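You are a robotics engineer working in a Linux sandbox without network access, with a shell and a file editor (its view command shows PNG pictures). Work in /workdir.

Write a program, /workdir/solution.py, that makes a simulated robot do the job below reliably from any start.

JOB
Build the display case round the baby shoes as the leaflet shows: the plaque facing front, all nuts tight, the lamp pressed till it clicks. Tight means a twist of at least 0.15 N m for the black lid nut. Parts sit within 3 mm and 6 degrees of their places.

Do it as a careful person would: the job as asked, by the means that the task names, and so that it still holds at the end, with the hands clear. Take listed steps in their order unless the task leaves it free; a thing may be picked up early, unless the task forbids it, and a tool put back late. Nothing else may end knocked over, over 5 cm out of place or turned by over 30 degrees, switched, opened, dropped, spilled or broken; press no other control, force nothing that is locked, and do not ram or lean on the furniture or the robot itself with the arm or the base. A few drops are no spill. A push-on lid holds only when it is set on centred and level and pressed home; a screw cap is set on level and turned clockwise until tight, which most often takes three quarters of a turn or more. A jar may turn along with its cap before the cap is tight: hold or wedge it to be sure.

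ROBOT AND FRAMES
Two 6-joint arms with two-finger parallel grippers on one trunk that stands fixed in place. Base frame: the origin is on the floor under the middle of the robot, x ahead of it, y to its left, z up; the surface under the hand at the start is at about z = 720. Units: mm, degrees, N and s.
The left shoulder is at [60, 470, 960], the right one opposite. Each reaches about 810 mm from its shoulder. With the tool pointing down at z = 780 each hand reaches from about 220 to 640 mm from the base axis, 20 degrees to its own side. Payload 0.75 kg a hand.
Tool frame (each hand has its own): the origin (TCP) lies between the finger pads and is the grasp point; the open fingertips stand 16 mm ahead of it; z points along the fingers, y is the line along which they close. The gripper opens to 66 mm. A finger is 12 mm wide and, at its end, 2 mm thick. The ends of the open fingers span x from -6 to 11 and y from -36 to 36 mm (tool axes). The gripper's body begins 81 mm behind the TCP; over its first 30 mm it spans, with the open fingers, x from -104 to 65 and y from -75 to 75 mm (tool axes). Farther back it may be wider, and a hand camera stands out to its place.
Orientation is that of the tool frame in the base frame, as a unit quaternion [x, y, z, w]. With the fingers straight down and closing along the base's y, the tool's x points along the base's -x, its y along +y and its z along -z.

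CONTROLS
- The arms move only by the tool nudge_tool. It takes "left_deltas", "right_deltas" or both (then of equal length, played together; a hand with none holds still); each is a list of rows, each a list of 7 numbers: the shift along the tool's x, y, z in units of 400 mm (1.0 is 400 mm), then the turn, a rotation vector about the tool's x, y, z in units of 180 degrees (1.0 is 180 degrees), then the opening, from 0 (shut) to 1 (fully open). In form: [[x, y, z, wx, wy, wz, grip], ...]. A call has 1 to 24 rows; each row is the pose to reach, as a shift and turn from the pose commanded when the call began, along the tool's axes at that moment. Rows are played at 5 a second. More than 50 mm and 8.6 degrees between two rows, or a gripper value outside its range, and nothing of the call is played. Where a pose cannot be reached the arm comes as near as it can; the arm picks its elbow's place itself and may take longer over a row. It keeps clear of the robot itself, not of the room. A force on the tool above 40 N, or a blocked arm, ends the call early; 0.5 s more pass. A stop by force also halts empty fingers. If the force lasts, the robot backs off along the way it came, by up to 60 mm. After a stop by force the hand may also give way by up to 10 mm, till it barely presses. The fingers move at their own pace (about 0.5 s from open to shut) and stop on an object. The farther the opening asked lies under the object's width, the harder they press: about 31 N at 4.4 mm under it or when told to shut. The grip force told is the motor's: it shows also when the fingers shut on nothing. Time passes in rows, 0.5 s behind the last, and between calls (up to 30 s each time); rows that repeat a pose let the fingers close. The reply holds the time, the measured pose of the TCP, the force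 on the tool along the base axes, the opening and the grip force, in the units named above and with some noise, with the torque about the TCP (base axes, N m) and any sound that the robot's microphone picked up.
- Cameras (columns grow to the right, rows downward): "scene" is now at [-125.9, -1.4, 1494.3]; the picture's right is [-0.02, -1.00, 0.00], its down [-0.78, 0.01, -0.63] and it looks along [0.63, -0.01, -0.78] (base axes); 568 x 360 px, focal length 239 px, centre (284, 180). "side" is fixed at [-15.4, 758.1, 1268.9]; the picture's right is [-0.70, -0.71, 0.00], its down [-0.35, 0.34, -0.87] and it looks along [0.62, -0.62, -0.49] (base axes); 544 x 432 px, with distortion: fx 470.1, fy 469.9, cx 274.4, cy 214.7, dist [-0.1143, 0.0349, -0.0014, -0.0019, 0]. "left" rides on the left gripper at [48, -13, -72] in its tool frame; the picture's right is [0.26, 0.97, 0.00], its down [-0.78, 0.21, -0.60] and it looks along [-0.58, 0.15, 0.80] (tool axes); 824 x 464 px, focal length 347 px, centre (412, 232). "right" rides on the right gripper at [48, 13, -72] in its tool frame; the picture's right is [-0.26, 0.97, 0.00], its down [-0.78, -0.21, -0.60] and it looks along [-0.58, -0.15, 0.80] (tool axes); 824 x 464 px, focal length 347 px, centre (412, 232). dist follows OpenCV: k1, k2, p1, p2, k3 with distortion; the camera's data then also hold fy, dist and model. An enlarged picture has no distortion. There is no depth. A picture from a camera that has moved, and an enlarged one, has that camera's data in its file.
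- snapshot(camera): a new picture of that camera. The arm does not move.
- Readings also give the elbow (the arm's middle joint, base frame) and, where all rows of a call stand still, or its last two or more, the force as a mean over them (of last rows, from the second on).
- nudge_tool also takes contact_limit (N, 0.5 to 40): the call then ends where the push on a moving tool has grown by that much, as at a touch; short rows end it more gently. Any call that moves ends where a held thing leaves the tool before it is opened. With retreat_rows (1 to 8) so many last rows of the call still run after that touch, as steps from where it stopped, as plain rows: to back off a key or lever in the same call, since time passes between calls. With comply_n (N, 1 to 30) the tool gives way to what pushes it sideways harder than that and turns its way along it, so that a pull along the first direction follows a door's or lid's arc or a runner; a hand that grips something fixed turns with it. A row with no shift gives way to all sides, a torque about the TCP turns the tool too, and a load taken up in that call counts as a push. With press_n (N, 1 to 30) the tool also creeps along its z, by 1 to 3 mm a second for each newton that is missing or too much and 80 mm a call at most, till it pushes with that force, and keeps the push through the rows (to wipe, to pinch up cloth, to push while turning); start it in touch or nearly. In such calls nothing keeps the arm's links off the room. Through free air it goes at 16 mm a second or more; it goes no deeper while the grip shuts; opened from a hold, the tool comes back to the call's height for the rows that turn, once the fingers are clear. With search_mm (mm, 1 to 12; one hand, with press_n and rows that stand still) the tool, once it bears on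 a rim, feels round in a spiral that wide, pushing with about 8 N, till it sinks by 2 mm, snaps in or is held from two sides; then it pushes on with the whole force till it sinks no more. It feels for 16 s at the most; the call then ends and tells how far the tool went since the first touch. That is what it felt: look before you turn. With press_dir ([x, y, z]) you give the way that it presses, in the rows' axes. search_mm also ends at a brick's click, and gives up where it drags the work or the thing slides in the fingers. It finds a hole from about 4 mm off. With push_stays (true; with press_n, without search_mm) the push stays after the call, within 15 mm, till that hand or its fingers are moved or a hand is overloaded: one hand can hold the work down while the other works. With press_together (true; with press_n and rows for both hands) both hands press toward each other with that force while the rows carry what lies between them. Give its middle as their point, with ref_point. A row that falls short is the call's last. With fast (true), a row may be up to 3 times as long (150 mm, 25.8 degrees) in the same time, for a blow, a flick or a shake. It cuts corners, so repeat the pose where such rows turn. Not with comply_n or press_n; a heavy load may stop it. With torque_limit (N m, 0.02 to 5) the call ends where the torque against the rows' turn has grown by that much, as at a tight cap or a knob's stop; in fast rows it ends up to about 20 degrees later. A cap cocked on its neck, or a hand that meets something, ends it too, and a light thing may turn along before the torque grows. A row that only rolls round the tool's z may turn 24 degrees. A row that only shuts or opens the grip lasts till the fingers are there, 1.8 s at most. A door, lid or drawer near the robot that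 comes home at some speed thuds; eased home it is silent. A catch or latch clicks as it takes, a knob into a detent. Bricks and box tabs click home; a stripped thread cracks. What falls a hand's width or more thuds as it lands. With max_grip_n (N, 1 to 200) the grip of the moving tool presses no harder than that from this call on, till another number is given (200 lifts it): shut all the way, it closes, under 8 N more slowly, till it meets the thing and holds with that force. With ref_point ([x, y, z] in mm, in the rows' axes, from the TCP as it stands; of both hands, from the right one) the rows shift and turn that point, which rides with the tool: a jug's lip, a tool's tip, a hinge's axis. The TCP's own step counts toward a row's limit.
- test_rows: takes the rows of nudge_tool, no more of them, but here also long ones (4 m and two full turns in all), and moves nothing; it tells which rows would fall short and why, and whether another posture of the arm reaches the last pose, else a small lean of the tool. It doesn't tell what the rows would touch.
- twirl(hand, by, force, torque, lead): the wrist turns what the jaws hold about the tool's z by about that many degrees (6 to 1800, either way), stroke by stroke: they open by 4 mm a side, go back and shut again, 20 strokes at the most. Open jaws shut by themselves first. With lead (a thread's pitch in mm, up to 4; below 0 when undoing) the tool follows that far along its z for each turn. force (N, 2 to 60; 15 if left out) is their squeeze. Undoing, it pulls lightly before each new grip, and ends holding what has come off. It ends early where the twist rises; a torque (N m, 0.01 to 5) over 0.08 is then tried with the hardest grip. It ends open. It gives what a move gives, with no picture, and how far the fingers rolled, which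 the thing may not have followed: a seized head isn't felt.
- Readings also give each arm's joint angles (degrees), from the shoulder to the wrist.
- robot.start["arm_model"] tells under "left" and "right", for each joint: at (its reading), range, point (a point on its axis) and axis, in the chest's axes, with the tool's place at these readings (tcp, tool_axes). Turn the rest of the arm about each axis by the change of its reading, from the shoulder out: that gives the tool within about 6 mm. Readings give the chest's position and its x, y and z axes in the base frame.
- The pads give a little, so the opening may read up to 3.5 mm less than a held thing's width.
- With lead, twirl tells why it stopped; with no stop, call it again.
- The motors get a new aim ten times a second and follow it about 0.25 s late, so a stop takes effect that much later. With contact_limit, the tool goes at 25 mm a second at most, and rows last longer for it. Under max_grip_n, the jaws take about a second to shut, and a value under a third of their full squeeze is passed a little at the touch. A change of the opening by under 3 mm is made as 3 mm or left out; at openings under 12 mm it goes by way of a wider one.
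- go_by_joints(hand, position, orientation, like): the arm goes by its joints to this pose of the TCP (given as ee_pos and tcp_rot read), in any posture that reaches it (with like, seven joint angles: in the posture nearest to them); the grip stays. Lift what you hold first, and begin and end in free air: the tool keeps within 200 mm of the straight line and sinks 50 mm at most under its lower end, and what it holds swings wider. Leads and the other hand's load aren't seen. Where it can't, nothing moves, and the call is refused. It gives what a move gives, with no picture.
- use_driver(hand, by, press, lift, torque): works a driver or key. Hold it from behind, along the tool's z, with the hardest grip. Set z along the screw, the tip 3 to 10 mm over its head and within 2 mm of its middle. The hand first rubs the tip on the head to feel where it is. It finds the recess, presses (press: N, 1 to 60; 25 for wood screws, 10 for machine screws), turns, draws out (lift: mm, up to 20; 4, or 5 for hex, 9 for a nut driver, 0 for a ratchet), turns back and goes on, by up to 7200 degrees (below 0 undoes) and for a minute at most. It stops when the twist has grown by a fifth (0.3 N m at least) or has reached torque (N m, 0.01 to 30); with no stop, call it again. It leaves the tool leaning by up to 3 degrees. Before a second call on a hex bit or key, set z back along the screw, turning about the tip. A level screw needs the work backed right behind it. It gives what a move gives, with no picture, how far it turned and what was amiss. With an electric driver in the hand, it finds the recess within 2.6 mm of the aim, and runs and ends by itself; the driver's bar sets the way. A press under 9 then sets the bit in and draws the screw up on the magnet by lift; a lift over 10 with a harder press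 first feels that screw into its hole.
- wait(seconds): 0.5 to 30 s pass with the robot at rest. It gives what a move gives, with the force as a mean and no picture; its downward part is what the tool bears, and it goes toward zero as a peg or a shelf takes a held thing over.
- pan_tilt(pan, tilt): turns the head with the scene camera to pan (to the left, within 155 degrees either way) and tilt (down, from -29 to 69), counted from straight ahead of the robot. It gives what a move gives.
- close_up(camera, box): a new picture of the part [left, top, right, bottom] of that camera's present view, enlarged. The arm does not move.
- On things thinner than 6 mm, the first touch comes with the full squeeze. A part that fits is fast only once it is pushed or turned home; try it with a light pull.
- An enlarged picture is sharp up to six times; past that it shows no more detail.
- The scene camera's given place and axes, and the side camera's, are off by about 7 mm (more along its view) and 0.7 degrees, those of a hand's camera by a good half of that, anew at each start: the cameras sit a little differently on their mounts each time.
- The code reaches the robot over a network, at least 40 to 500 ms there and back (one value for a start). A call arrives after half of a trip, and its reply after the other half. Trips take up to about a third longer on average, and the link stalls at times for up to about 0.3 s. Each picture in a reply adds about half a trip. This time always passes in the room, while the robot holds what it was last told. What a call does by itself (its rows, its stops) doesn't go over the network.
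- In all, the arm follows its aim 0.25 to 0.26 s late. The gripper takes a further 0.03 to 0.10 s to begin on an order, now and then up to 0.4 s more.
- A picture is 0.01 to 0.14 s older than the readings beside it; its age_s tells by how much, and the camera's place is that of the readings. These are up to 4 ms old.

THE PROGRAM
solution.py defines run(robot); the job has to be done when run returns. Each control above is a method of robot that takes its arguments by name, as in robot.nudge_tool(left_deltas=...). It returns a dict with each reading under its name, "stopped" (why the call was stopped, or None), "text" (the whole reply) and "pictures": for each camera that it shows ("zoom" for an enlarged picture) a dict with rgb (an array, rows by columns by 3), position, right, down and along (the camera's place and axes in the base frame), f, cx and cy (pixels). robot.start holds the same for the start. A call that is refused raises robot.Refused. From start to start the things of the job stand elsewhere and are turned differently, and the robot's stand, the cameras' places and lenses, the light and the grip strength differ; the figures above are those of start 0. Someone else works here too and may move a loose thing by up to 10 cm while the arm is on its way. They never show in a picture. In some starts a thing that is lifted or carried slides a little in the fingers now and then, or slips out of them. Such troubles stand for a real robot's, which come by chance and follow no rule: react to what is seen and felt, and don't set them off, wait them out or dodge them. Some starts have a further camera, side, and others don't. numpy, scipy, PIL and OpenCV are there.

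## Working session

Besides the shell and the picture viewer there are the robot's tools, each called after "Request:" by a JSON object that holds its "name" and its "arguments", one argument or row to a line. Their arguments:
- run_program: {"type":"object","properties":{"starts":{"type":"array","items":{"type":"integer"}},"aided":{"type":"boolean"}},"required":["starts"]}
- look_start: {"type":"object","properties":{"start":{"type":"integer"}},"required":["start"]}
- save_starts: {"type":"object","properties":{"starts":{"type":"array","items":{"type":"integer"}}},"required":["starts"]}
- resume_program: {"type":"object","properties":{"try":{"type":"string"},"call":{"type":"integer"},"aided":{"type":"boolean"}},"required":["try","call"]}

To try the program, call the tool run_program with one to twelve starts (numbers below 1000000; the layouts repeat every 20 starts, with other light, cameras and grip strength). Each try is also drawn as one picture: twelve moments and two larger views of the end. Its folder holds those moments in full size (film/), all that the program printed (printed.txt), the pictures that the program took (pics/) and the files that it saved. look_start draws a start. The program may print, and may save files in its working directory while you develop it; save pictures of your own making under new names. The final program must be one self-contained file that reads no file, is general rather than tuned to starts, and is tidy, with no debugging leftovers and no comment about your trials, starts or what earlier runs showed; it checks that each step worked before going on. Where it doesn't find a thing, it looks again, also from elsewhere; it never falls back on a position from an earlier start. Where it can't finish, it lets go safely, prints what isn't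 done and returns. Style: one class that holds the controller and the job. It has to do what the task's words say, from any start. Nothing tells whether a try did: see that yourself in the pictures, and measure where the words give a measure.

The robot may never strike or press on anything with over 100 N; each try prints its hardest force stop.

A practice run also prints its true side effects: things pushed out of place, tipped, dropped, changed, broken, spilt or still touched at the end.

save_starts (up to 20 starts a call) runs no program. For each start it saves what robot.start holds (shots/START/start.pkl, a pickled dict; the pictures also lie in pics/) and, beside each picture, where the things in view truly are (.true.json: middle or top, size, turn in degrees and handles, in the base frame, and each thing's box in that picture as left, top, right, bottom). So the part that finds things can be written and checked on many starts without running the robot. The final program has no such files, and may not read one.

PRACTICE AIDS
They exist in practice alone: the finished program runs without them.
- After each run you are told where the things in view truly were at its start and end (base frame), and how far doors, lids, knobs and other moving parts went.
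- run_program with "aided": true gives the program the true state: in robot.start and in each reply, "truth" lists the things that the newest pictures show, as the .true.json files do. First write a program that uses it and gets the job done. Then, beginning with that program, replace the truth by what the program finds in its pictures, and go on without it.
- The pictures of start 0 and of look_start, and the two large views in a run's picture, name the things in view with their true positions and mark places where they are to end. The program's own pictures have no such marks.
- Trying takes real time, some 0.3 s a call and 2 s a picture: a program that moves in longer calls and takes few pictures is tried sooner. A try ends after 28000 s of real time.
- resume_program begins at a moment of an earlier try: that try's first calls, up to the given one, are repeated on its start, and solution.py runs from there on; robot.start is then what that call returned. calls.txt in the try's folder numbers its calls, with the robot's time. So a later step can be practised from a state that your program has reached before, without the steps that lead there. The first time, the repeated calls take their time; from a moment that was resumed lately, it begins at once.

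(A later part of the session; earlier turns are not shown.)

```bash
cd /workdir && cat src/i_skills.py src/z_run.txt
```

```text
    # ------------------------------------------------------------ taking things

    def calibrate(self, arm):
        """Measures the arm against the base, and the camera against the fingers."""
        fingers = node(arm.tool, shift(), kind=kind('fingers', finger_edges(OPEN), [NOTHING], 360, good=0.7))
        toward = unit(np.r_[where(self.base)[:2, 3] - arm.shoulder[:2], 0])
        heading, seen, views = np.arctan2(toward[1], toward[0]) / DEG, 0, []
        self.make_way(arm)
        for back, height, yaw, tilt, arm.opening in ((170, 190, 0, 0, OPEN), (90, 150, 50, -5, 40), (20, 170, 150, -25, 24),
                                                     (110, 150, -55, 10, OPEN)):
            turn = spin(Z, heading + yaw * arm.side) @ spin(Y, -tilt) @ DOWN
            self.travel(arm, frame(where(self.base)[:3, 3] - back * toward + height * Z) @ turn)
            views.append((self.snapshot(arm.camera), finger_edges(arm.gap)))
            seen += self.see_case(views[-1][0])
        views.sort(key=lambda entry: -self.sight(entry[0], fingers, entry[1]).match)
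        if sum(self.observe(view, fingers, model=model) for view, model in views) == 0 or seen < 2:
            raise RuntimeError(f'the {arm.name} hand does not see its fingers and the base')

    def settle(self, arm, goal):
        for _ in range(3):
            if np.linalg.norm(self.miss(arm, goal)[:3]) > 2:
                self.follow(arm, [goal])

    def reach_for(self, arm, thing, grasp, opening, distances):
        """Brings the open fingers round a thing, looking at it from these distances on the way; tells whether it was there."""
        def goal(distance):
            return self.within_reach(arm, self.leaned(arm, where(thing) @ grasp) @ shift(z=-distance))

        arm.opening, self.intent = OPEN if thing.parent is None else opening, (arm, goal(0))
        self.travel(arm, goal(distances[0]))
        for distance in distances[1:] + (7,):
            if not self.look(arm, thing)[0] and thing.parent is None:
                return False
            arm.opening = opening
            self.move(arm, goal(distance), pace=16)
        self.move(arm, goal(0), pace=8)
        self.settle(arm, goal(0))
        if np.linalg.norm(self.miss(arm, goal(0))[:3]) > 4.5:
            raise RuntimeError(f'the fingers do not get round the {thing.kind.name}')
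        return True

    def squeeze(self, arm, sort):
        self.set_opening(arm, 0)
        if not least_gap(sort) < arm.gap < sort.width * 1.45 + 3:
            raise RuntimeError(f'the fingers missed the {sort.name}')

    def close_on(self, arm, thing, grasp):
        """Shuts the fingers on a thing, which they draw to their middle."""
        self.squeeze(arm, thing.kind)
        off = step_between(shift(), frame(-PAD) @ inverse(where(arm.tool)) @ where(thing) @ grasp @ frame(PAD))
        self.note('  closed off', off, 'gap', arm.gap, 'force', arm.reply[arm.name + '_grip_force'])
        thing.parent, thing.pose, arm.held = arm.grip, frame(-PAD) @ inverse(grasp), thing
        arm.grip.pose = nudged(frame(PAD), off * [1, 0, 1, 0, 1, 0])
        self.admit(thing, np.zeros(6))
        self.admit(arm.grip, [1.0, 0.4, 1.0, 1.0, 2.0, 1.0 if thing.kind.period else 0.1])

    def pick(self, plan):
        arm, thing = plan.arm, plan.thing
        above = thing.kind.height - plan.grasp[2, 3] + 28
        self.make_way(arm)
        if not self.reach_for(arm, thing, plan.grasp, plan.opening, (above + 45, above)):
            self.mirages.append((thing.kind.name, where(thing)[:3, 3]))
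            self.lose(thing)
            raise RuntimeError(f'the {thing.kind.name} is not where it was')
        thing.home = where(thing)
        self.close_on(arm, thing, plan.grasp)
        self.move(arm, self.within_reach(arm, shift(z=35) @ where(arm.tool)), pace=10)
        self.look(arm, thing)

    def withdraw(self, arm, distance):
        """Opens the fingers where they press on something, and draws them back."""
        if arm.opening < arm.gap - 1.5:
            self.set_opening(arm, arm.gap + 10)
        self.move(arm, self.within_reach(arm, where(arm.tool) @ shift(z=-distance)), pace=16, learn=False)

    def pass_on(self, giver, passing):
        taker, thing = passing.arm, giver.held
        self.travel(giver, passing.meeting @ self.in_hand(giver))
        self.study(giver, thing)
        self.reach_for(taker, thing, passing.grasp, min(thing.kind.width + 20, OPEN), (60, 35))
        self.close_on(taker, thing, passing.grasp)
        giver.held = None
        self.set_opening(giver, min(thing.kind.width + 20, OPEN))
        self.withdraw(giver, 60)
        self.make_way(taker)
        self.look(taker, thing)

    # ------------------------------------------------------------ putting things in

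    def in_hand(self, arm):
        """The tool's pose in the frame of the thing that it holds."""
        return inverse(arm.grip.pose @ arm.held.pose)

    def carrying(self, arm, pose):
        """The tool's pose when the thing that it holds has this pose in the base's frame."""
        return where(self.base) @ pose @ self.in_hand(arm)

    def on_base(self, thing):
        return inverse(where(self.base)) @ where(thing)

    def offset(self, thing, seat):
        """The step from a seat to where the thing's middle is, in the base's axes."""
        middle = frame(seat[:3, 3] + thing.kind.height / 2 * Z)
        return step_between(middle, self.on_base(thing) @ inverse(seat) @ middle)

    def guided(self, spot, seat):
        """The seat, moved as far as the parts that form its opening lie off their own."""
        if not spot.guides:
            return seat
        level = seat[2, 3] + spot.depth
        meant = np.array([np.r_[guide.seats[0, :2, 3], level] for guide in spot.guides])
        found = np.array([apply(self.on_base(guide.thing), Z * (level - guide.seats[0, 2, 3])) for guide in spot.guides])
        turn = np.cross(unit(meant[0] - meant[-1]), unit(found[0] - found[-1]))[2]
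        return shift(*(found - meant).mean(0)[:2]) @ seat @ frame(turn=Z * turn)

    def touched(self, arm):
        """Allows for what may have given way at a touch."""
        self.loosen(self.base, [0.3, 0.3, 0, 0, 0, 0.15])
        self.loosen(arm.grip, [0.15, 0, 0.15, 0.1, 1.8 if arm.held.kind.pane else 0.6, 0.1])
        for guide in self.other(arm).watched[1:]:
            self.loosen(guide, [0.1, 0.1, 0.1, 0.15, 0.15, 0.6])

    def watch(self, arm, guides):
        """Turns the other hand's camera on the face of the held pane, which its own hand sees only edge on."""
        other, pane = self.other(arm), arm.held
        half = pane.kind.solids[..., 0].max()
        points = apply(where(pane), list(itertools.product((-half, half), (0,), (-84, -54, -24, 16))))
        stand = self.vantage([other], points, [side * where(pane)[:3, 1] + Z / 2 for side in (1, -1)], arm)
        self.note('  watch', stand and (apply(inverse(where(pane)) @ stand.pose, other.camera.pose[:3, 3]), stand.pose[:3, 3]))
        if stand is not None:
            other.opening = OPEN
            self.travel(other, stand.pose)
            self.look(other, pane)
            other.watched = [pane] + guides

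    def feel_in(self, arm, up, down, feet, spread, pivot=(0, 0, 0)):
        """Lowers the held thing from the pose up to the pose down until its feet go in; tells whether they did.

        Each try is made where the opening most likely lies, given where the feet have met its rim so far. spread is the
        doubt about the opening, as a shift along the thing's x and y and a turn about the pivot.
        """
        thing, feet = arm.held, np.array(feet, float)
        about = up @ frame(pivot)
        draws = np.random.default_rng(0).normal(size=(300, 3)) * spread * np.repeat([1, 2], 150)[:, None]
        guesses = [about @ shift(x, y) @ spin(Z, yaw) @ inverse(about) for x, y, yaw in np.vstack([np.zeros(3), draws])]
        openings = np.array([apply(guess @ down, feet)[:, :2] for guess in guesses])
        near = np.exp(-np.linalg.norm(openings[:, None] - openings, axis=3).max(2) ** 2 / thing.kind.play ** 2 / 2)
        odds, sunk = np.ones(len(guesses)), apply(down, feet)[:, 2].mean() + 2.6
        for attempt in range(12):
            aside = guesses[(near @ odds).argmax() if attempt else 0]
            self.follow(arm, [self.carrying(arm, shift(z=2.5) @ aside @ up)], learn=attempt == 0)
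            self.follow(arm, [self.carrying(arm, aside @ up)])
            self.follow(arm, self.line(self.carrying(arm, aside @ up), self.carrying(arm, aside @ down), 3), learn=False)
            self.touched(arm)
            if thing.kind.pane or attempt % 4 == 3:
                self.study(arm, thing)
            landed = apply(self.on_base(thing), feet)
            self.note('  hop', attempt, 'aim', (apply(aside @ down, feet) - apply(down, feet))[0, :2], 'landed', (landed - apply(down, feet)).ravel(), 'F', arm.reply[arm.name + '_force'], 'grip', step_between(frame(PAD), arm.grip.pose))
            if landed[:, 2].mean() < sunk:
                return True
            odds *= 1 - 0.85 * np.exp(-(np.linalg.norm(openings - landed[:, :2], axis=2).max(1) / thing.kind.play) ** 4)
        return False

    def feel_in_level(self, arm, seat, mouth):
        feet = arm.held.kind.feet
        yaw = 0.5 / np.abs(feet).max() / DEG if len(feet) > 1 else 0
        return self.feel_in(arm, shift(z=mouth + 2) @ seat, shift(z=mouth - 4.5) @ seat, feet, [0.5, 0.5, yaw])

    def feel_in_by_ends(self, arm, seat, mouth):
        """Puts one corner of a pane into its groove, holds it in there and lowers the other."""
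        half = arm.held.kind.solids[..., 0].max()

        def leaning(end, along, height, rise):
            return seat @ shift(end * half + end * along, 0, mouth + height) @ spin(Y, end * rise / (2 * half) / DEG) @ shift(-end * half)

        end = min((1, -1), key=lambda end: self.strain(arm, self.carrying(arm, leaning(end, 0, 4, 10))))
        first, second = (end * half, 0, 0), (-end * half, 0, 0)
        return (self.feel_in(arm, leaning(end, -1.0, 2, 10), leaning(end, -1.0, -5, 10), [first], [0.3, 0.6, 0])
                and self.feel_in(arm, leaning(end, 1.0, -6, 8.5), leaning(end, 1.0, -6, 0), [second], [0, 0, 0.35 / half / DEG], first))

    def lower(self, arm, seat, height, floor):
        """Lowers the held thing in steps to this height over its seat, or onto the floor; tells whether it came along."""
        thing, now = arm.held, self.offset(arm.held, seat)[2]
        for goal in np.linspace(now, height, int(np.ceil(max(now - height, 1) / 14)) + 1)[1:]:
            for push in (0, 5):
                self.move(arm, self.carrying(arm, shift(z=goal - push) @ seat), pace=6, learn=False)
                self.touched(arm)
                if thing.kind.pane or push:
                    self.study(arm, thing)
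                self.note('  lower', goal - push, self.offset(thing, seat), 'F', arm.reply[arm.name + '_force'])
                if self.offset(thing, seat)[2] < max(goal + 3.5, floor + 2.5):
                    break
            else:
                return False
        return True

    def hover(self, arm, spot, seat, height):
        """Holds the thing this high over its seat and measures it there."""
        self.move(arm, self.within_reach(arm, self.carrying(arm, shift(z=height) @ seat)), pace=8)
        self.study(arm, *[guide.thing for guide in spot.guides], arm.held)

    def insert(self, arm, spot, seat):
        """Brings the held thing down into its seat."""
        thing, guides = arm.held, [guide.thing for guide in spot.guides]
        by_ends, self.intent = len(guides) == 2, (arm, self.carrying(arm, seat))
        self.travel(arm, self.carrying(arm, shift(z=spot.depth + 30) @ seat))
        self.study(arm, *guides, thing)
        if by_ends:
            self.watch(arm, guides)
        self.hover(arm, spot, seat, spot.depth + (16 if by_ends else 10))
        if not spot.mouths and not self.lower(arm, seat, -2.5, 1):
            raise RuntimeError(f'something is in the way of the {thing.kind.name}')
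        for mouth, height in zip(spot.mouths, [mouth + 5 for mouth in spot.mouths[1:]] + [spot.rest - 2.5]):
            for attempt in range(4):
                if attempt or by_ends or mouth < spot.depth:
                    self.hover(arm, spot, seat, mouth + 8)
                feel_in = self.feel_in_by_ends if by_ends else self.feel_in_level
                if feel_in(arm, self.guided(spot, seat), mouth) and self.lower(arm, seat, height, spot.rest):
                    break
                if not by_ends and abs(self.offset(thing, seat)[2] - mouth) < 4:
                    mouth = self.offset(thing, seat)[2]
            else:
                self.move(arm, self.within_reach(arm, self.carrying(arm, shift(z=spot.depth + 15) @ seat)), pace=8)
                raise RuntimeError(f'the {thing.kind.name} does not go in')
        self.note('seated', self.offset(thing, seat))

    def release(self, arm):
        """Takes the push off the held thing, lets it go, draws back and looks where it stays."""
        self.send(arm, [self.aim_for(arm, arm.joints, np.zeros(6))] * 2)
        thing, depth, arm.held = arm.held, arm.held.kind.height - self.in_hand(arm)[2, 3], None
        thing.parent, thing.pose = self.base, self.on_base(thing)
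        self.admit(thing, [1, 1, 1, 1, 1, 1.5])
        self.withdraw(arm, depth + 36)
        self.set_opening(arm, max(arm.opening, 40))
        self.loosen(self.base, [0.5, 0.5, 0, 0, 0, 0.3])
        return self.study(arm, thing)[0]

    def sits(self, thing, spot):
        """Whether a thing lies in its place."""
        off = min((self.offset(thing, seat) for seat in spot.seats), key=lambda off: abs(off[5]))
        self.note('released', off)
        return np.hypot(*off[:2]) < 3.5 and off[2] < spot.rest + 3 and np.hypot(*off[3:5]) < 6 and (abs(off[5]) < 6 or not spot.kind.period)

    def level(self, thing, seat):
        """Takes a released thing to lie flat at the height of this seat."""
        thing.pose = shift(*thing.pose[:2, 3], seat[2, 3]) @ spin(Z, yaw_of(thing.pose))
        self.admit(thing, [1, 1, 0.3, 0.2, 0.2, 1])

    def leave_loose(self, thing):
        thing.parent, thing.pose = None, where(thing)
        self.admit(thing, [1.5, 1.5, 0.7, 0.7, 0.7, 2])

    def set_aside(self, arm):
        """Puts the held thing back in its stand, or else on the nearest free spot."""
        thing, sort, obstacles = arm.held, arm.held.kind, self.obstacles(arm.held)
        poses = sorted(self.free_spots(thing), key=lambda pose: np.linalg.norm(pose[:3, 3] - where(thing)[:3, 3]))
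        spots = [self.resting_place(sort, thing.home, sort.stand_solids[..., 2].max())] if len(sort.stand_solids) else []
        spots += [self.resting_place(sort, pose @ spin(Z, turn)) for pose in poses for turn in (0, 180)]
        options = ((spot, seat) for spot in spots for seat in spot.seats for tool in [self.carrying(arm, seat)]
                   if self.strain(arm, np.array([tool, shift(z=30) @ tool])).max() < 2
                   and self.crowding(arm, [tool], sort.width + 8, obstacles) < np.inf)
        for spot, seat in itertools.islice(options, 3):
            try:
                self.insert(arm, spot, seat)
                break
            except RuntimeError:
                if arm.held is None:
                    raise
        else:
            self.lower(arm, self.on_base(thing), -200, -200)
        self.release(arm)
        self.leave_loose(thing)

    # ------------------------------------------------------------ the job

    def fill(self, spot):
        """Brings a part to its place, by way of a resting place or the other hand where it has to."""
        def loose():
            return [thing for thing in self.things if thing.kind is spot.kind and thing.parent is None]

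        while spot.thing is None:
            if not loose() or not all(thing.sought for thing in self.lost):
                self.search()
            plan = self.plan(loose(), spot)
            if plan is None:
                for thing in loose():
                    self.lose(thing)
                raise RuntimeError(f'no {spot.kind.name} is found within reach')
            arm, thing = plan.arm, plan.thing
            self.pick(plan)
            if plan.passing is not None:
                self.pass_on(arm, plan.passing)
                arm = plan.passing.arm
            self.insert(arm, plan.spot, plan.seat)
            if not self.release(arm) and not self.still_there(thing):
                self.lose(thing)
                raise RuntimeError(f'the {spot.kind.name} is gone from where it was put')
            if plan.spot is spot and not self.sits(thing, spot):
                self.leave_loose(thing)
                raise RuntimeError(f'the {spot.kind.name} does not sit in its place')
            if plan.spot is not spot or spot.kind is LID:
                self.level(thing, plan.seat)
            if plan.spot is spot:
                spot.thing = thing
            else:
                self.leave_loose(thing)

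    def tighten(self, spot):
        """Screws a nut down stroke by stroke, until its twist stops the hand twice at the same place."""
        nut, plan = spot.thing, self.turning_plan(spot)
        if plan is None:
            raise RuntimeError('no hand can turn the nut')
        arm, grasps, opening = plan.arm, plan.grasps, NUT.width + 12
        self.note('TURN', arm.name, 'tilt', -np.degrees(np.arcsin(np.hypot(*grasps[0][:2, 2]))), 'rows', len(grasps) - 1)
        self.make_way(arm)
        away, resisted = True, False
        while spot.turned < 3000:
            nut.pose = shift(z=spot.rest) @ spot.seats[0]
            self.admit(nut, [0.3, 0.3, 0.7, 0.2, 0.2, 0])
            if away:
                self.reach_for(arm, nut, grasps[0], opening, (45, 25))
            else:
                self.follow(arm, list(where(nut) @ grasps[-2::-1]))
                self.look(arm, nut)
                self.settle(arm, where(nut) @ grasps[0])
            self.squeeze(arm, NUT)
            before = where(arm.tool)
            stop = self.follow(arm, list(where(nut) @ grasps[1:]), learn=False, torque_limit=0.27 if spot.turned < 2000 else 0.19)['stopped']
            angle = max((30 - yaw_of(where(arm.tool) @ inverse(before))) % 360 - 30, 1)
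            self.note('  stroke', angle, spot.turned, 'z', self.offset(nut, spot.seats[0]), 'gap', arm.gap, arm.reply[arm.name + '_force'], arm.reply[arm.name + '_torque'], stop)
            spot.turned, spot.rest = spot.turned + max(angle, 30), max(spot.rest - angle / 360, 0)
            self.loosen(self.base, [0.2, 0.2, 0, 0, 0, 0.15])
            self.set_opening(arm, opening)
            tight, away, resisted = resisted and angle < 35, bool(stop), 'torque' in (stop or '')
            if away:
                self.withdraw(arm, 40)
            if tight and resisted:
                return
        raise RuntimeError('the nut does not get tight')

    def press(self, spot):
        """Presses the lamp with the shut fingertips, harder each time, until its click has been heard."""
        lamp = spot.thing
        touches = np.array([shift(z=LAMP.height) @ spin(Z, turn) @ spin(Y, -tilt) @ DOWN @ shift(-PAD[0], 0, -16)
                            for turn in range(0, 360, 15) for tilt in range(-45, 1, 5)])
        poses = frame(where(lamp)[:3, 3]) @ touches
        costs = np.array([np.maximum(self.strain(arm, poses), self.strain(arm, shift(z=25) @ poses)) for arm in self.arms])
        side, index = np.unravel_index(np.argmin(costs + 8 * (1 + touches[:, 2, 2])), costs.shape)
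        arm = self.arms[side]

        def touch(height):
            return frame(where(lamp)[:3, 3] + height * Z) @ touches[index]

        self.make_way(arm)
        arm.opening, self.intent = 0, (arm, touch(0))
        self.travel(arm, touch(25))
        self.study(arm, lamp)
        self.move(arm, touch(4), touch(0), pace=5)
        for push in (8, 14, 20, 26, 32):
            self.send(arm, [self.aim_for(arm, self.joints_for(arm, touch(-2)), np.eye(6)[1], push)] * 3)
            self.note('  press', push, self.miss(arm, touch(0)), arm.reply[arm.name + '_force'], 'clicks', self.clicks)
            if self.clicks and push >= 20:
                break
        self.move(arm, touch(35), pace=6, learn=False)
        if not self.clicks:
            raise RuntimeError('the lamp does not click')

    def free_hands(self):
        """Draws the empty hands back, and sets down what a hand holds."""
        for arm in self.arms:
            if arm.held is None and not arm.parked:
                self.withdraw(arm, 45)
        for arm in self.arms:
            if arm.held is not None:
                self.make_way(arm)
                self.set_aside(arm)

    def persist(self, work, *arguments, tries=8):
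        """Does a piece of work; after a setback it begins again, and shuns the pose that it was making for."""
        for attempt in range(tries):
            try:
                self.intent = None
                if attempt:
                    self.free_hands()
                return work(*arguments)
            except (RuntimeError, self.robot.Refused) as error:
                setback = error
                print(f'Setback: {setback}.')
                self.note('SETBACK', setback)
                if self.intent is not None:
                    self.intent[0].shunned.append(self.intent[1])
        raise RuntimeError(setback)

    def complete(self, spot):
        """Fills a place and fastens its part; a part that has come off since an earlier attempt is fetched anew."""
        if spot.thing is not None and not self.still_there(spot.thing):
            self.lose(spot.thing)
            spot.thing = None
        if spot.thing is None:
            self.clicks, spot.turned, spot.rest = 0, 0.0, spot.proud
            self.fill(spot)
        if spot.kind is NUT:
            self.tighten(spot)
        if spot.kind is LAMP:
            self.press(spot)
        spot.done = True

    def stand_clear(self):
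        self.free_hands()
        for arm in self.arms:
            self.park(arm)

    def build(self):
        spots = [spot for step in self.steps for spot in step]
        try:
            self.survey()
            for arm in self.arms:
                self.persist(self.calibrate, arm, tries=2)
            for spot in spots:
                self.persist(self.complete, spot)
        except (RuntimeError, self.robot.Refused) as error:
            print(f'Giving up: {error}.')
        try:
            self.persist(self.stand_clear, tries=3)
        except RuntimeError:
            print('The hands could not be drawn clear.')
        undone = [spot.kind.name for spot in spots if not spot.done]
        print('Not done: ' + ', '.join(undone) + '.' if undone else 'The display case is built.')


def run(robot):
    DisplayCase(robot).build()
```

```bash
cd /workdir && cat dev/log.py dev/r1.py build.py dev/ck.py dev/thr.py dev/replay.py
```

```text
import pickle,time,os,traceback
np.set_printoptions(precision=1,suppress=True,linewidth=220)
class Spy:
    def __init__(s,robot,job): s.r,s.job,s.n,s.t=robot,job,0,0; s.start=robot.start; s.Refused=robot.Refused
    def __getattr__(s,name):
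        def call(**kw):
            r=getattr(s.r,name)(**kw); s.n+=1; s.t=r.get('time_s',s.t)
            extra={k:v for k,v in kw.items() if k not in('left_deltas','right_deltas','position','orientation','press_dir','camera','box')}
            if name not in('snapshot','close_up'):
                txt=' | '.join(l for l in r['text'].splitlines() if l.strip() and 'joints allow' not in l and not l.startswith(('time_s','left_','right_','chest','head pan')))
                if r['stopped'] or 'heard' in r['text'] or 'out of reach' in r['text']: s.job.note('   CALL',name,extra,'stopped',r['stopped'],txt[:500])
            return r
        return call
_fit=fit_edges
def fit_edges(view,model,*a,**k):
    Dev.used=model; return _fit(view,model,*a,**k)
class Dev(DisplayCase):
    def __init__(s,robot):
        s.f=open('log.txt','w'); os.makedirs('ov',exist_ok=True); s.robot=Spy(robot,s); s.cur=None; s.kept=[]; s.moves=[]
        if 'scene' not in robot.start.get('pictures',{}): robot.start['pictures']=pickle.load(open('/workdir/shots/0/start.pkl','rb'))['pictures']
        super().__init__(s.robot)
    def note(s,*a):
        print(f'[{s.robot.n} t{s.robot.t:.0f}]',*[np.round(x,2) if isinstance(x,(float,np.floating)) else x for x in a],file=s.f,flush=True)
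    def snapshot(s,camera,box=None):
        v=super().snapshot(camera,box); v.n=s.robot.n; return v
    def sight(s,view,thing,model=None):
        f=super().sight(view,thing,model); f.view,f.thing,f.model=view,thing,s.used; s.last=f; return f
    def believe(s,fit): s.last=fit; super().believe(fit)
    def observe(s,view,thing,loose=None,errors=None,model=None):
        start=inverse(where(view.camera))@where(thing)
        ok=super().observe(view,thing,loose,errors,model); f=s.last
        if f.shown>0: s.note('     see',view.camera.name,thing.kind.name,'ok' if ok else 'NO',f'm{f.match:.2f} n{f.shown:.0f}',f.step,'sd',np.sqrt(np.diag(f.doubt)))
        if hasattr(view,'n') and f.shown>0:
            to=inverse(where(view.camera))
            solids=apply(to,np.vstack([s.obstacles(thing,True)]+[s.arm_solids(a,a.camera is not view.camera) for a in s.arms if thing.parent is not a.tool]))
            if s.cur is None or s.cur[0] is not view: s.cur=(view,np.ascontiguousarray(view.image[...,::-1]))
            im=s.cur[1]
            for u in visible_samples(view,f.model,f.pose,solids,5).pixels.round().astype(int): im[u[1]:u[1]+2,u[0]:u[0]+2]=((0,255,0) if thing is s.base else (255,255,0)) if ok else (0,0,255)
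            cv2.putText(im,str(view.n),(4,20),0,.7,(255,0,255),2); cv2.imwrite(f'ov/{view.n:04d}.jpg',im,[1,85])
            s.kept.append(dict(n=view.n,f=view.f,centre=view.centre,name=thing.kind.name,start=start,prior=f.prior,pose=f.pose,ok=ok,match=f.match,solids=solids.astype(np.float32),held=any(a.held is thing for a in s.arms),cam=view.camera.name,gap=[a.gap for a in s.arms],tool=[to@where(a.tool) for a in s.arms]))
        return ok
    def plan(s,things,spot):
        p=super().plan(things,spot)
        if p: s.note('PLAN',spot.kind.name,spot.seats[0][:3,3],p.arm.name,'tilt',-np.degrees(np.arcsin(p.grasp[2,0])),'hold',apply(p.grasp,PAD),'cost',p.cost,'pass' if p.passing else '', 'relay' if p.spot is not spot else '')
        return p
    def follow(s,arm,poses,learn=True,**o):
        q0,tr=arm.joints.copy(),arm.trim.copy(); r=super().follow(arm,poses,learn,**o)
        s.moves.append(dict(n=s.robot.n,arm=arm.name,q0=q0,want=s.joints_for(arm,poses[-1]),prev=s.joints_for(arm,poses[-2]) if len(poses)>1 else q0,got=arm.joints.copy(),aim=backward(arm.shoulder,arm.command),trim=tr,learn=learn,miss=where(arm.tool)[:3,3]-poses[-1][:3,3],k=len(poses),held=arm.held and arm.held.kind.name,F=r[arm.name+'_force'],M=r[arm.name+'_torque'],step=arm.in_step))
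        return r
    def save(s):
        class P(pickle.Pickler):
            def persistent_id(_,o): return next((k for k,v in globals().items() if v is o),None) if isinstance(o,Record) and hasattr(o,'period') else None
        for a in s.arms: a.reply={k:v for k,v in a.reply.items() if k!='pictures'}
        P(open(f'ck{s.robot.n}.pkl','wb')).dump(({k:v for k,v in vars(s).items() if k not in('f','robot','cur','kept','last','moves','steps','survey','calibrate')},[[(p.thing,p.done,p.rest) for p in st] for st in s.steps],s.robot.n))
    def load(s,path):
        class U(pickle.Unpickler):
            def persistent_load(_,k): return globals()[k]
        d,th,s.robot.n=U(open(path,'rb')).load(); vars(s).update(d)
        for st,t in zip(s.steps,th):
            for p,x in zip(st,t): p.thing,p.done,p.rest=x
    def finish(s):
        pickle.dump(s.moves,open('moves.pkl','wb'))
        pickle.dump(s.kept,open('kept.pkl','wb')); s.note('END cpu',time.process_time())
    def persist(s,work,*a,**k):
        if work!=s.complete: return super().persist(work,*a,**k)
        spot=a[0]
        if spot.done: return
        s.save()
        try: super().persist(work,*a,**k)
        except RuntimeError as e:
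            s.note('FAIL',e); print('FAIL',spot.kind.name,e); s.fails=getattr(s,'fails',0)+1
            if s.fails>1 or spot.kind is POST or spot.kind is LID: raise
            s.persist(s.free_hands,tries=2)
def attempt(job,resume=None):
    if resume: job.load(resume); job.survey=lambda:None; job.calibrate=lambda a:None; sv=vars(job).copy()
    try: job.build()
    except Exception: job.note('CRASH',traceback.format_exc()); print(traceback.format_exc())
    finally: job.finish()
def run(robot):
    attempt(Dev(robot))
import glob,sys,re
tail=sys.argv[1:]
src=''.join(open(f).read() for f in sorted(glob.glob('src/[a-z]_*.py')))
if not tail: src=''.join(l for l in src.splitlines(True) if not l.lstrip().startswith('self.note('))+open('src/z_run.txt').read()
for t in tail: src+='\n\n'+open(t).read()
compile(src,'solution.py','exec'); open('solution.py','w').write(src); print(len(src.splitlines()),'lines')
"""load a checkpoint offline: from ck import *; j=load('017_start220',136)"""
import glob,pickle,sys,os
exec(compile(''.join(open(f).read() for f in sorted(glob.glob('/workdir/src/[a-z]_*.py')) if not f.endswith('z_run.py')),'sol','exec'))
np.set_printoptions(precision=1,suppress=True,linewidth=200)
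def load(run,n):
    j=DisplayCase(Record(start=pickle.load(open('/workdir/shots/0/start.pkl','rb')))); j.note=lambda *a:None
    class U(pickle.Unpickler):
        def persistent_load(_,k): return globals()[k]
    d,th,_=U(open(f'/workdir/runs/{run}/ck{n}.pkl','rb')).load(); vars(j).update(d)
    for st,t in zip(j.steps,th):
        for p,x in zip(st,t): p.thing,p.done,p.rest=x
    return j
"""match of present vs absent things: python3 dev/thr.py nut"""
import sys; sys.path.insert(0,'/workdir/dev')
from replay import *
def loose_prior(k):
    P=k['prior'].copy()
    if KINDS[k['name']].period==0: P[5]=P[:,5]=0; P[5,5]=1
    return P
def evaluate(name,variants,pats=('017_start2*','020_start*'),most=260,sel=lambda k:not k['held'] and k['cam']!='scene'):
    ks=[k for p in pats for k in kept(p) if k['name']==name and sel(k)]
    ks.sort(key=lambda k:k['match']); ks=ks[:most//2]+ks[most//2::max(1,(len(ks)-most//2)//(most//2))]
    out=[]
    for k in ks:
        v=view_of(k); so=k['solids'].astype(float); P=loose_prior(k); row=[]
        Q=P+np.diag([4,4,2.5,2,2,0.])**2
        for model,faint in variants:
            f=fit_edges(v,model,k['start'],P,so,faint); g=fit_edges(v,model,k['start']@spin(Z,k['n']*77)@shift(40),Q,so,faint)
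            row+=[f.match,g.match if g.support>8 else 0]
        out.append(row)
    return ks,np.array(out)
def report(ks,out):
    np.set_printoptions(precision=2)
    for i in range(out.shape[1]//2): print(i,'present',np.percentile(out[:,2*i],[0,2,5,10,25,50]),'absent',np.percentile(out[:,2*i+1],[50,75,90,95,98]))
if __name__=='__main__':
    for name in sys.argv[1:]:
        K=KINDS[name]; print(name); report(*evaluate(name,[(K.model,4),(K.model,2.5)],most=80))
import glob,pickle,collections,sys,json,os
exec(compile(''.join(open(f).read() for f in sorted(glob.glob('/workdir/src/[a-e]_*.py'))),'sol','exec'))
np.set_printoptions(precision=1,suppress=True,linewidth=200)
KINDS={k.name:k for k in (BASE,SHOE,POST,LID,MAT,SHORT_PANE,LONG_PANE,PANEL,PLAQUE,CUBE,NUT,LAMP)}
def kept(pat):
    for d in sorted(glob.glob(f'/workdir/runs/{pat}')):
        if os.path.exists(d+'/kept.pkl'):
            for k in pickle.load(open(d+'/kept.pkl','rb')): k['dir']=d; yield k
@functools.cache
def pics(d):
    calls=[int(l.split()[0]) for l in open(d+'/calls.txt') if l.split()[-1] in('snapshot','close_up')]
    files=sorted((f for f in glob.glob(d+'/pics/*.png') if not os.path.basename(f).startswith('000')),key=lambda f:int(os.path.basename(f).split('_')[0]))
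    return dict(zip(calls,files))
def view_of(k):
    return Record(image=np.ascontiguousarray(cv2.imread(pics(k['dir'])[k['n']])[...,::-1]),f=k['f'],centre=k['centre'])
```

View /workdir/start0/pics/000_side.png

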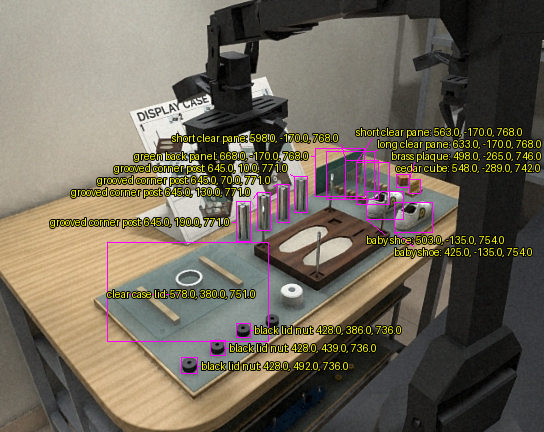

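```bash
cd /workdir && ls runs/020_start243 runs/020_start221 | head -80; awk -F'[][ ]' '$2>=385 && $2<=432' runs/020_start243/log.txt | cut -c1-220
```

```text
runs/020_start221:
calls.txt
ck103.pkl
ck1115.pkl
ck1209.pkl
ck1332.pkl
ck1515.pkl
ck30.pkl
ck528.pkl
ck554.pkl
ck591.pkl
ck628.pkl
ck666.pkl
ck704.pkl
ck770.pkl
ck78.pkl
ck837.pkl
ck904.pkl
ck970.pkl
ck997.pkl
film
film.png
kept.pkl
log.txt
moves.pkl
ov
pics
printed.txt
solution.py

runs/020_start243:
calls.txt
ck1089.pkl
ck114.pkl
ck143.pkl
ck182.pkl
ck239.pkl
ck280.pkl
ck30.pkl
ck321.pkl
ck388.pkl
ck503.pkl
ck569.pkl
ck62.pkl
ck635.pkl
ck662.pkl
ck760.pkl
ck88.pkl
ck885.pkl
ck992.pkl
film
film.png
kept.pkl
log.txt
moves.pkl
ov
pics
printed.txt
solution.py
[386 t474]      see left base ok m0.73 n18 [-0.4  0.1  0.2  0.  -0.  -0. ] sd [0.3 0.3 0.3 0.1 0.1 0.2]
[386 t474]      see left post ok m0.89 n122 [-1.9  0.6 -1.4  0.1 -0.   0.2] sd [0.7 0.3 0.3 0.1 0.2 0.3]
[386 t474]      see left post ok m0.93 n111 [-0.7  1.3 -0.8  0.   0.  -0.2] sd [0.4 0.7 0.4 0.2 0.1 0.3]
[386 t474]      see left green panel ok m0.89 n110 [ 0.  -0.2 -0.3 -0.  -0.   0.2] sd [1.  0.8 0.6 0.4 0.3 0.7]
[387 t474]      see scene base NO m0.46 n43 [ 0.9 -1.9  0.3  0.  -0.  -0.1] sd [0.6 0.2 1.  0.1 0.1 0.1]
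[387 t474]      see scene green panel ok m0.86 n20 [-0.  -0.2 -0.   0.2  0.  -0.1] sd [1.  1.3 1.5 0.3 0.3 0.3]
[388 t474]      see right base ok m0.72 n57 [ 0.1 -0.7  0.   0.   0.2 -0. ] sd [0.1 0.2 0.2 0.1 0.1 0.1]
[388 t474]      see right post ok m0.77 n119 [ 1.2  0.4 -1.6 -0.3  0.2 -0.1] sd [0.2 0.3 0.4 0.2 0.1 0.2]
[388 t474]      see right post ok m0.87 n14 [-0.2  0.1 -0.  -0.  -0.  -0. ] sd [0.6 0.7 1.  0.3 0.3 0.3]
[388 t474]      see right green panel ok m0.76 n60 [ 0.1  0.6 -2.  -0.3 -0.5 -0.1] sd [1.  0.3 1.  0.2 0.9 0.1]
[388 t474] released [-0.1  0.6  0.2  0.1 -0.2 -0.2]
[388 t474] PLAN short pane [  0. 105.   0.] right tilt -30.0 hold [-45.    0.   59.5] cost 5.06 pass 
[391 t484]      see right short pane ok m0.56 n52 [ 1.2 -0.1 -0.4  0.2  0.1  0.1] sd [0.5 0.1 1.1 0.1 0.4 0.2]
[393 t485]      see right short pane ok m0.71 n69 [ 0.4  0.1  0.3  0.2 -0.7  0.2] sd [0.3 0.1 1.  0.1 0.3 0.1]
[396 t489]   closed off [ 0.3  0.5 -0.6 -0.3 -0.1  0.1] gap 3.0 force 32.7
[397 t492]    CALL nudge_tool {} stopped stopped in row 5 (right hand): the held thing left the tool; the commanded pose is now the measured one stopped in row 5 (right hand): the held thing left the tool; the commanded 
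[397 t492] SETBACK the short pane slipped out of the fingers
[407 t497]      see scene base ok m0.72 n63 [ 0.8 -1.2 -0.4  0.  -0.   0.2] sd [0.5 0.1 0.8 0.1 0.1 0.1]
[407 t497] found short pane [  65.  -272.   -21.8] scene 0.62 63.91
[407 t497] PLAN short pane [  0. 105.   0.] right tilt 30.0 hold [-30.    0.   59.5] cost 5.33 pass 
[409 t507]      see right base ok m0.65 n26 [ 0.3  0.1 -0.6  0.   0.1  0. ] sd [0.4 0.9 0.6 0.2 0.2 0.1]
[409 t507]      see right post ok m0.68 n123 [ 2.   1.2  0.9 -0.1 -0.  -0.2] sd [0.2 1.2 0.4 0.3 0.2 0.3]
[409 t507]      see right post ok m0.57 n78 [-1.2  0.1 -1.   0.4  0.  -0.1] sd [2.1 0.3 0.5 0.3 0.3 0.4]
[409 t507]      see right post ok m0.67 n104 [-2.4 -0.3 -1.5  0.1 -0.  -0. ] sd [2.  0.5 0.4 0.2 0.3 0.3]
[409 t507]      see right short pane NO m0.52 n77 [-1.3 -0.6 -0.8  0.6  0.2  0.4] sd [0.9 0.1 0.7 0.1 0.3 0.1]
[409 t507] SETBACK the short pane is not where it was
[418 t512]      see scene base ok m0.74 n65 [ 0.6 -0.7 -0.5  0.  -0.  -0. ] sd [0.5 0.1 0.7 0.1 0.1 0.1]
[420 t519]      see right base ok m0.62 n13 [ 0.2  0.3 -0.1  0.1 -0.  -0. ] sd [1.5 0.6 1.  0.2 0.2 0.2]
[420 t519]      see right post NO m0.58 n7 [ 0.9  0.2  0.2 -0.  -0.1  0.1] sd [0.4 1.  1.3 0.4 0.4 0.4]
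[422 t524]      see right base ok m0.61 n48 [-0.7  0.1 -0.7  0.1  0.   0. ] sd [0.3 0.6 0.7 0.2 0.1 0.1]
[422 t524]      see right post ok m0.79 n81 [ 0.5  0.  -0.1  0.1 -0.2 -0.1] sd [0.3 1.  1.  0.3 0.2 0.3]
[422 t524]      see right post ok m0.81 n50 [ 0.4 -0.2 -0.2  0.  -0.  -0. ] sd [0.9 1.  1.1 0.4 0.3 0.4]
[424 t528]      see right base ok m0.51 n74 [ 1.8 -0.2  1.1  0.  -0.2 -0.3] sd [0.1 0.1 0.3 0.1 0.1 0.1]
[424 t528]      see right post ok m0.88 n136 [ 0.7 -0.9 -1.7  0.1 -0.6  0. ] sd [0.1 0.3 0.4 0.2 0.1 0.2]
[424 t528]      see right post ok m0.45 n33 [ 0.  -0.1  0.1  0.2 -0.  -0.4] sd [1.3 0.1 1.1 0.3 0.3 0.3]
[424 t528]      see right post ok m0.86 n130 [ 0.7  0.1  0.1 -0.1  0.1  0. ] sd [0.5 0.3 0.5 0.2 0.2 0.3]
[426 t530]      see right base ok m0.53 n53 [-0.5 -1.3 -1.8 -0.2 -0.1 -0. ] sd [0.4 0.2 0.5 0.1 0.1 0.1]
[426 t530]      see right post ok m0.86 n127 [ 0.   0.5  0.8  0.1 -0.1 -0.2] sd [0.4 0.3 0.6 0.1 0.2 0.2]
[426 t530]      see right post ok m0.78 n77 [ 0.8 -0.4 -0.8 -0.2  0.1  0.1] sd [1.  0.3 1.  0.2 0.3 0.3]
[429 t537]      see right base ok m0.62 n17 [ 0.6  0.2  0.4  0.1 -0.  -0.1] sd [0.9 0.5 0.8 0.2 0.2 0.2]
[429 t537]      see right post ok m0.92 n98 [-0.7 -0.5 -0.7 -0.1 -0.2 -0. ] sd [0.7 0.7 0.9 0.2 0.2 0.3]
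```

```bash
cd /workdir && python3 dev/sheet.py /tmp/a.jpg runs/020_start243 393 409 -c 1 -s 1; grep -nE "SETBACK|PLAN|found|TURN|FAIL" runs/020_start243/log.txt | sed -n '20,70p' | cut -c1-170; cat runs/020_start243/printed.txt | tail -30
```

```text
62:[62 t95] PLAN shoe [-32.  26.  -3.] right tilt 15.0 hold [15.   0.  15.5] cost 1.54  
86:[88 t126] PLAN plaque [-36. -71.  -8.] right tilt 5.0 hold [-10.    0.   21.5] cost 0.73  
107:[114 t156] PLAN cube [ 28. -71.  -8.] right tilt 10.0 hold [ 0.  0. 18.] cost 1.2  
129:[143 t189] PLAN post [  70.  -105.    -5.2] right tilt -30.0 hold [ 0.   0.  72.5] cost 2.17  
164:[182 t237] PLAN post [ 70.  105.   -5.2] left tilt -30.0 hold [ 0.   0.  72.5] cost 2.1  
208:[239 t305] PLAN post [ -70.  -105.    -5.2] right tilt -45.0 hold [ 0.  0. 73.] cost 4.97  
246:[280 t363] PLAN post [-70.  105.   -5.2] left tilt -45.0 hold [ 0.  0. 73.] cost 4.96  
286:[321 t420] PLAN green panel [70.  0.  0.] right tilt -30.0 hold [-15.    0.   59.5] cost 4.28  
431:[388 t474] PLAN short pane [  0. 105.   0.] right tilt -30.0 hold [-45.    0.   59.5] cost 5.06 pass 
436:[397 t492] SETBACK the short pane slipped out of the fingers
438:[407 t497] found short pane [  65.  -272.   -21.8] scene 0.62 63.91
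439:[407 t497] PLAN short pane [  0. 105.   0.] right tilt 30.0 hold [-30.    0.   59.5] cost 5.33 pass 
445:[409 t507] SETBACK the short pane is not where it was
486:[452 t592] found short pane [-113.6  153.6  -32. ] left 0.58 64.12
487:[452 t592] PLAN short pane [  0. 105.   0.] left tilt 0.0 hold [ 0.  0. 57.] cost 0.3  
490:[460 t603] SETBACK the fingers missed the short pane
491:[461 t605] PLAN short pane [  0. 105.   0.] left tilt 5.0 hold [ 0.   0.  57.5] cost 0.31  
502:[469 t618] SETBACK the fingers missed the short pane
503:[470 t619] PLAN short pane [  0. 105.   0.] left tilt -20.0 hold [ 0.   0.  58.9] cost 0.75  
513:[477 t626] SETBACK the fingers missed the short pane
514:[478 t628] PLAN short pane [  0. 105.   0.] left tilt 0.0 hold [30.  0. 57.] cost 1.4  
524:[485 t635] SETBACK the fingers missed the short pane
525:[486 t636] PLAN short pane [  0. 105.   0.] left tilt 5.0 hold [-15.    0.   57.5] cost 0.58  
537:[494 t645] SETBACK the fingers missed the short pane
538:[495 t646] PLAN short pane [  0. 105.   0.] left tilt -25.0 hold [30.   0.  59.3] cost 2.29  
544:[502 t654] SETBACK the fingers missed the short pane
545:[502 t654] FAIL the fingers missed the short pane
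546:[503 t655] PLAN short pane [   0. -105.    0.] right tilt 0.0 hold [ 0.  0. 57.] cost 0.18  
684:[569 t707] PLAN long pane [-70.   0.   0.] right tilt 5.0 hold [ 0.   0.  57.5] cost 0.47  
834:[635 t762] PLAN lid [ 0.   0.  76.5] left tilt -15.0 hold [ 0.  0. 14.] cost 0.63  
867:[662 t798] PLAN nut [  70.  -105.    81.5] left tilt 50.0 hold [ 0.   0.  10.6] cost 7.82  
891:[692 t846] TURN right tilt -10.0 rows 20
983:[760 t993] PLAN nut [ 70.  105.   81.5] left tilt -10.0 hold [0.  0.  8.5] cost 2.42  
1019:[799 t1036] TURN left tilt -10.0 rows 20
1084:[885 t1204] PLAN nut [ -70.  -105.    81.5] left tilt -30.0 hold [ 0.  0. 10.] cost 3.39  
1106:[918 t1243] TURN right tilt -0.0 rows 20
1164:[992 t1403] PLAN nut [-70.  105.   81.5] left tilt 0.0 hold [0.  0.  7.5] cost 2.11  
1195:[1022 t1436] TURN left tilt -0.0 rows 20
1248:[1089 t1578] PLAN lamp [ 0.   0.  81.5] left tilt -20.0 hold [ 0.   0.  18.9] cost 2.13  
Setback: the short pane slipped out of the fingers.
Setback: the short pane is not where it was.
Setback: the fingers missed the short pane.
Setback: the fingers missed the short pane.
Setback: the fingers missed the short pane.
Setback: the fingers missed the short pane.
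Setback: the fingers missed the short pane.
Setback: the fingers missed the short pane.
FAIL short pane the fingers missed the short pane
Not done: short pane.
```

View /tmp/a.jpg

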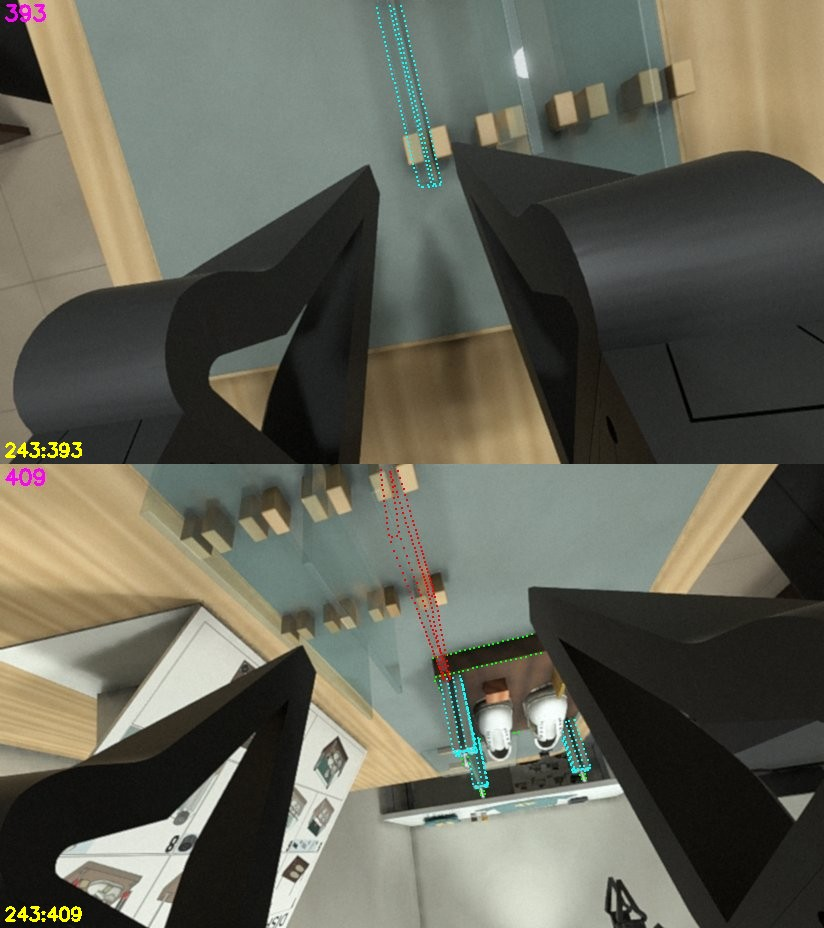

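```bash
cd /workdir && for d in runs/01[1-9]_* runs/020_*; do [ -f $d/log.txt ] || continue; n=$(grep -c "closed off" $d/log.txt); s=$(grep -E "slipped|left the tool" $d/log.txt | grep -v SETBACK | cut -c1-100 | tr '\n' ';'); s2=$(grep -E "SETBACK.*slipped" $d/log.txt | cut -c1-80| tr '\n' ';'); m=$(grep -E "not where it was" $d/log.txt | cut -c1-60 | head -3| tr '\n' ';'); echo "$d picks=$n $s2 | $m"; done
```

```text
runs/011_start125 picks=0  | 
runs/011_start133 picks=0  | [157 t285] FAIL the post is not where it was;
runs/011_start137 picks=0  | 
runs/011_start138 picks=0  | 
runs/014_start145 picks=0  | 
runs/014_start150 picks=0  | 
runs/014_start154 picks=0  | 
runs/014_start158 picks=0  | [326 t528] FAIL the green panel is not where it was;
runs/015_start165 picks=0  | [632 t876] FAIL the nut is not where it was;
runs/015_start170 picks=0  | [680 t836] FAIL the nut is not where it was;[682 t838] FAIL the nut is not where it was;
runs/015_start174 picks=0  | 
runs/015_start178 picks=0  | 
runs/016_start0 picks=0  | 
runs/017_start201 picks=17  | [805 t956] SETBACK the nut is not where it was;[952 t1191] SETBACK the lamp is not where it was;
runs/017_start203 picks=21 [187 t264] SETBACK the post slipped out of the fingers; | [988 t1359] SETBACK the nut is not where it was;[1001 t1373] SETBACK the nut is not where it was;[1016 t1390] SETBACK the nut is not where it was;
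runs/017_start205 picks=20  | [1008 t1107] SETBACK the nut is not where it was;
runs/017_start207 picks=20  | 
runs/017_start212 picks=21  | 
runs/017_start213 picks=19  | 
runs/017_start218 picks=25 [194 t252] SETBACK the post slipped out of the fingers; | 
runs/017_start220 picks=22  | 
runs/018_start218 picks=0  | 
runs/019_start220 picks=0  | 
runs/020_start221 picks=17 [113 t210] SETBACK the plaque slipped out of the fingers; | [1338 t2546] SETBACK the nut is not where it was;
runs/020_start225 picks=20  | 
runs/020_start227 picks=18  | [615 t620] SETBACK the nut is not where it was;[673 t719] SETBACK the nut is not where it was;[729 t813] SETBACK the nut is not where it was;
runs/020_start229 picks=18  | 
runs/020_start237 picks=18  | 
runs/020_start238 picks=24  | [1613 t2188] SETBACK the nut is not where it was;[1676 t2324] SETBACK the nut is not where it was;[2333 t3241] SETBACK the nut is not where it was;
runs/020_start240 picks=23  | [75 t143] SETBACK the shoe is not where it was;
runs/020_start243 picks=18 [397 t492] SETBACK the short pane slipped out of the fingers; | [409 t507] SETBACK the short pane is not where it was;
```

```bash
cd /workdir && awk -F'[][ ]' '$2>=100 && $2<=116' runs/020_start221/log.txt | cut -c1-260; sed -n 100,116p runs/020_start221/calls.txt; python3 dev/sheet.py /tmp/a.jpg runs/020_start221 106 108 112 -c 2 -s 0.7; ls runs/020_start221/film
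```

```text
[102 t192]      see scene base ok m0.77 n215 [ 0.6 -0.1 -0.8  0.   0.  -0.1] sd [0.2 0.1 0.3 0.1 0.1 0. ]
[102 t192]      see scene shoe ok m0.79 n51 [ 0.3  1.1 -0.7  0.9 -0.2  0.1] sd [0.4 0.9 1.5 0.5 0.5 0.3]
[103 t192]      see right base ok m0.88 n100 [-0.3 -0.2 -0.4 -0.2  0.  -0. ] sd [0.1 0.3 0.1 0.1 0.1 0.1]
[103 t192]      see right shoe ok m0.70 n106 [ 0.1  0.1 -0.3 -0.1 -0.1 -0.2] sd [0.2 0.1 0.2 0.2 0.2 0.1]
[103 t192] released [ 0.5 -0.1 -0.1 -0.4 -0.6 -0.1]
[103 t192] PLAN plaque [-36. -71.  -8.] right tilt -15.0 hold [-10.    0.   22.5] cost 0.63  
[105 t198]      see right base ok m0.50 n19 [-0.1  0.9  1.5  0.2  0.   0. ] sd [1.6 0.9 0.8 0.2 0.2 0.2]
[105 t198]      see right plaque ok m0.77 n64 [ 0.8  0.2 -1.7  0.   0.3 -0.4] sd [0.3 0.1 0.8 0.2 0.5 0.2]
[107 t200]      see right plaque ok m0.76 n64 [ 0.1  0.1 -1.8 -0.3  0.1 -0.1] sd [0.2 0.1 0.7 0.2 0.5 0.2]
[110 t205]   closed off [-0.7 -0.4 -1.   0.3 -0.1 -0.2] gap 2.9 force 25.7
[112 t207]      see right plaque ok m0.87 n36 [-0.   0.4 -2.7 -0.6  1.6 -0. ] sd [0.3 0.1 0.9 0.2 0.6 0.3]
[113 t210]    CALL nudge_tool {} stopped stopped in row 7 (right hand): the held thing left the tool; the commanded pose is now the measured one stopped in row 7 (right hand): the held thing left the tool; the commanded pose is now the measured one
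[113 t210] SETBACK the plaque slipped out of the fingers
100 190.7 s nudge_tool
101 192.0 s nudge_tool
102 192.4 s close_up
103 193.0 s snapshot
104 197.8 s nudge_tool
105 198.2 s snapshot
106 200.2 s nudge_tool
107 200.6 s snapshot
108 202.3 s nudge_tool
109 203.6 s nudge_tool
110 205.1 s nudge_tool
111 206.9 s nudge_tool
112 207.3 s snapshot
113 210.3 s nudge_tool
114 212.0 s nudge_tool
115 213.1 s go_by_joints
116 216.9 s nudge_tool
00_0s.png
01_107s.png
02_213s.png
03_485s.png
04_767s.png
05_1082s.png
06_1482s.png
07_2033s.png
08_2498s.png
09_2952s.png
10_3012s.png
11_3091s.pngTraceback (most recent call last):
  File "/workdir/dev/sheet.py", line 12, in <module>
    if raw or not os.path.exists(f): f=sorted(glob.glob(f'{d}/pics/{int(t):03d}_*.png')+glob.glob(f'{d}/pics/{int(t):04d}_*.png'))[0]
                                       ~~~~~~~~~~~~~~~~~~~~~~~~~~~~~~~~~~~~~~~~~~~~~~~~~~~~~~~~~~~~~~~~~~~~~~~~~~~~~~~~~~~~~~~~~~~^^^
IndexError: list index out of range
```

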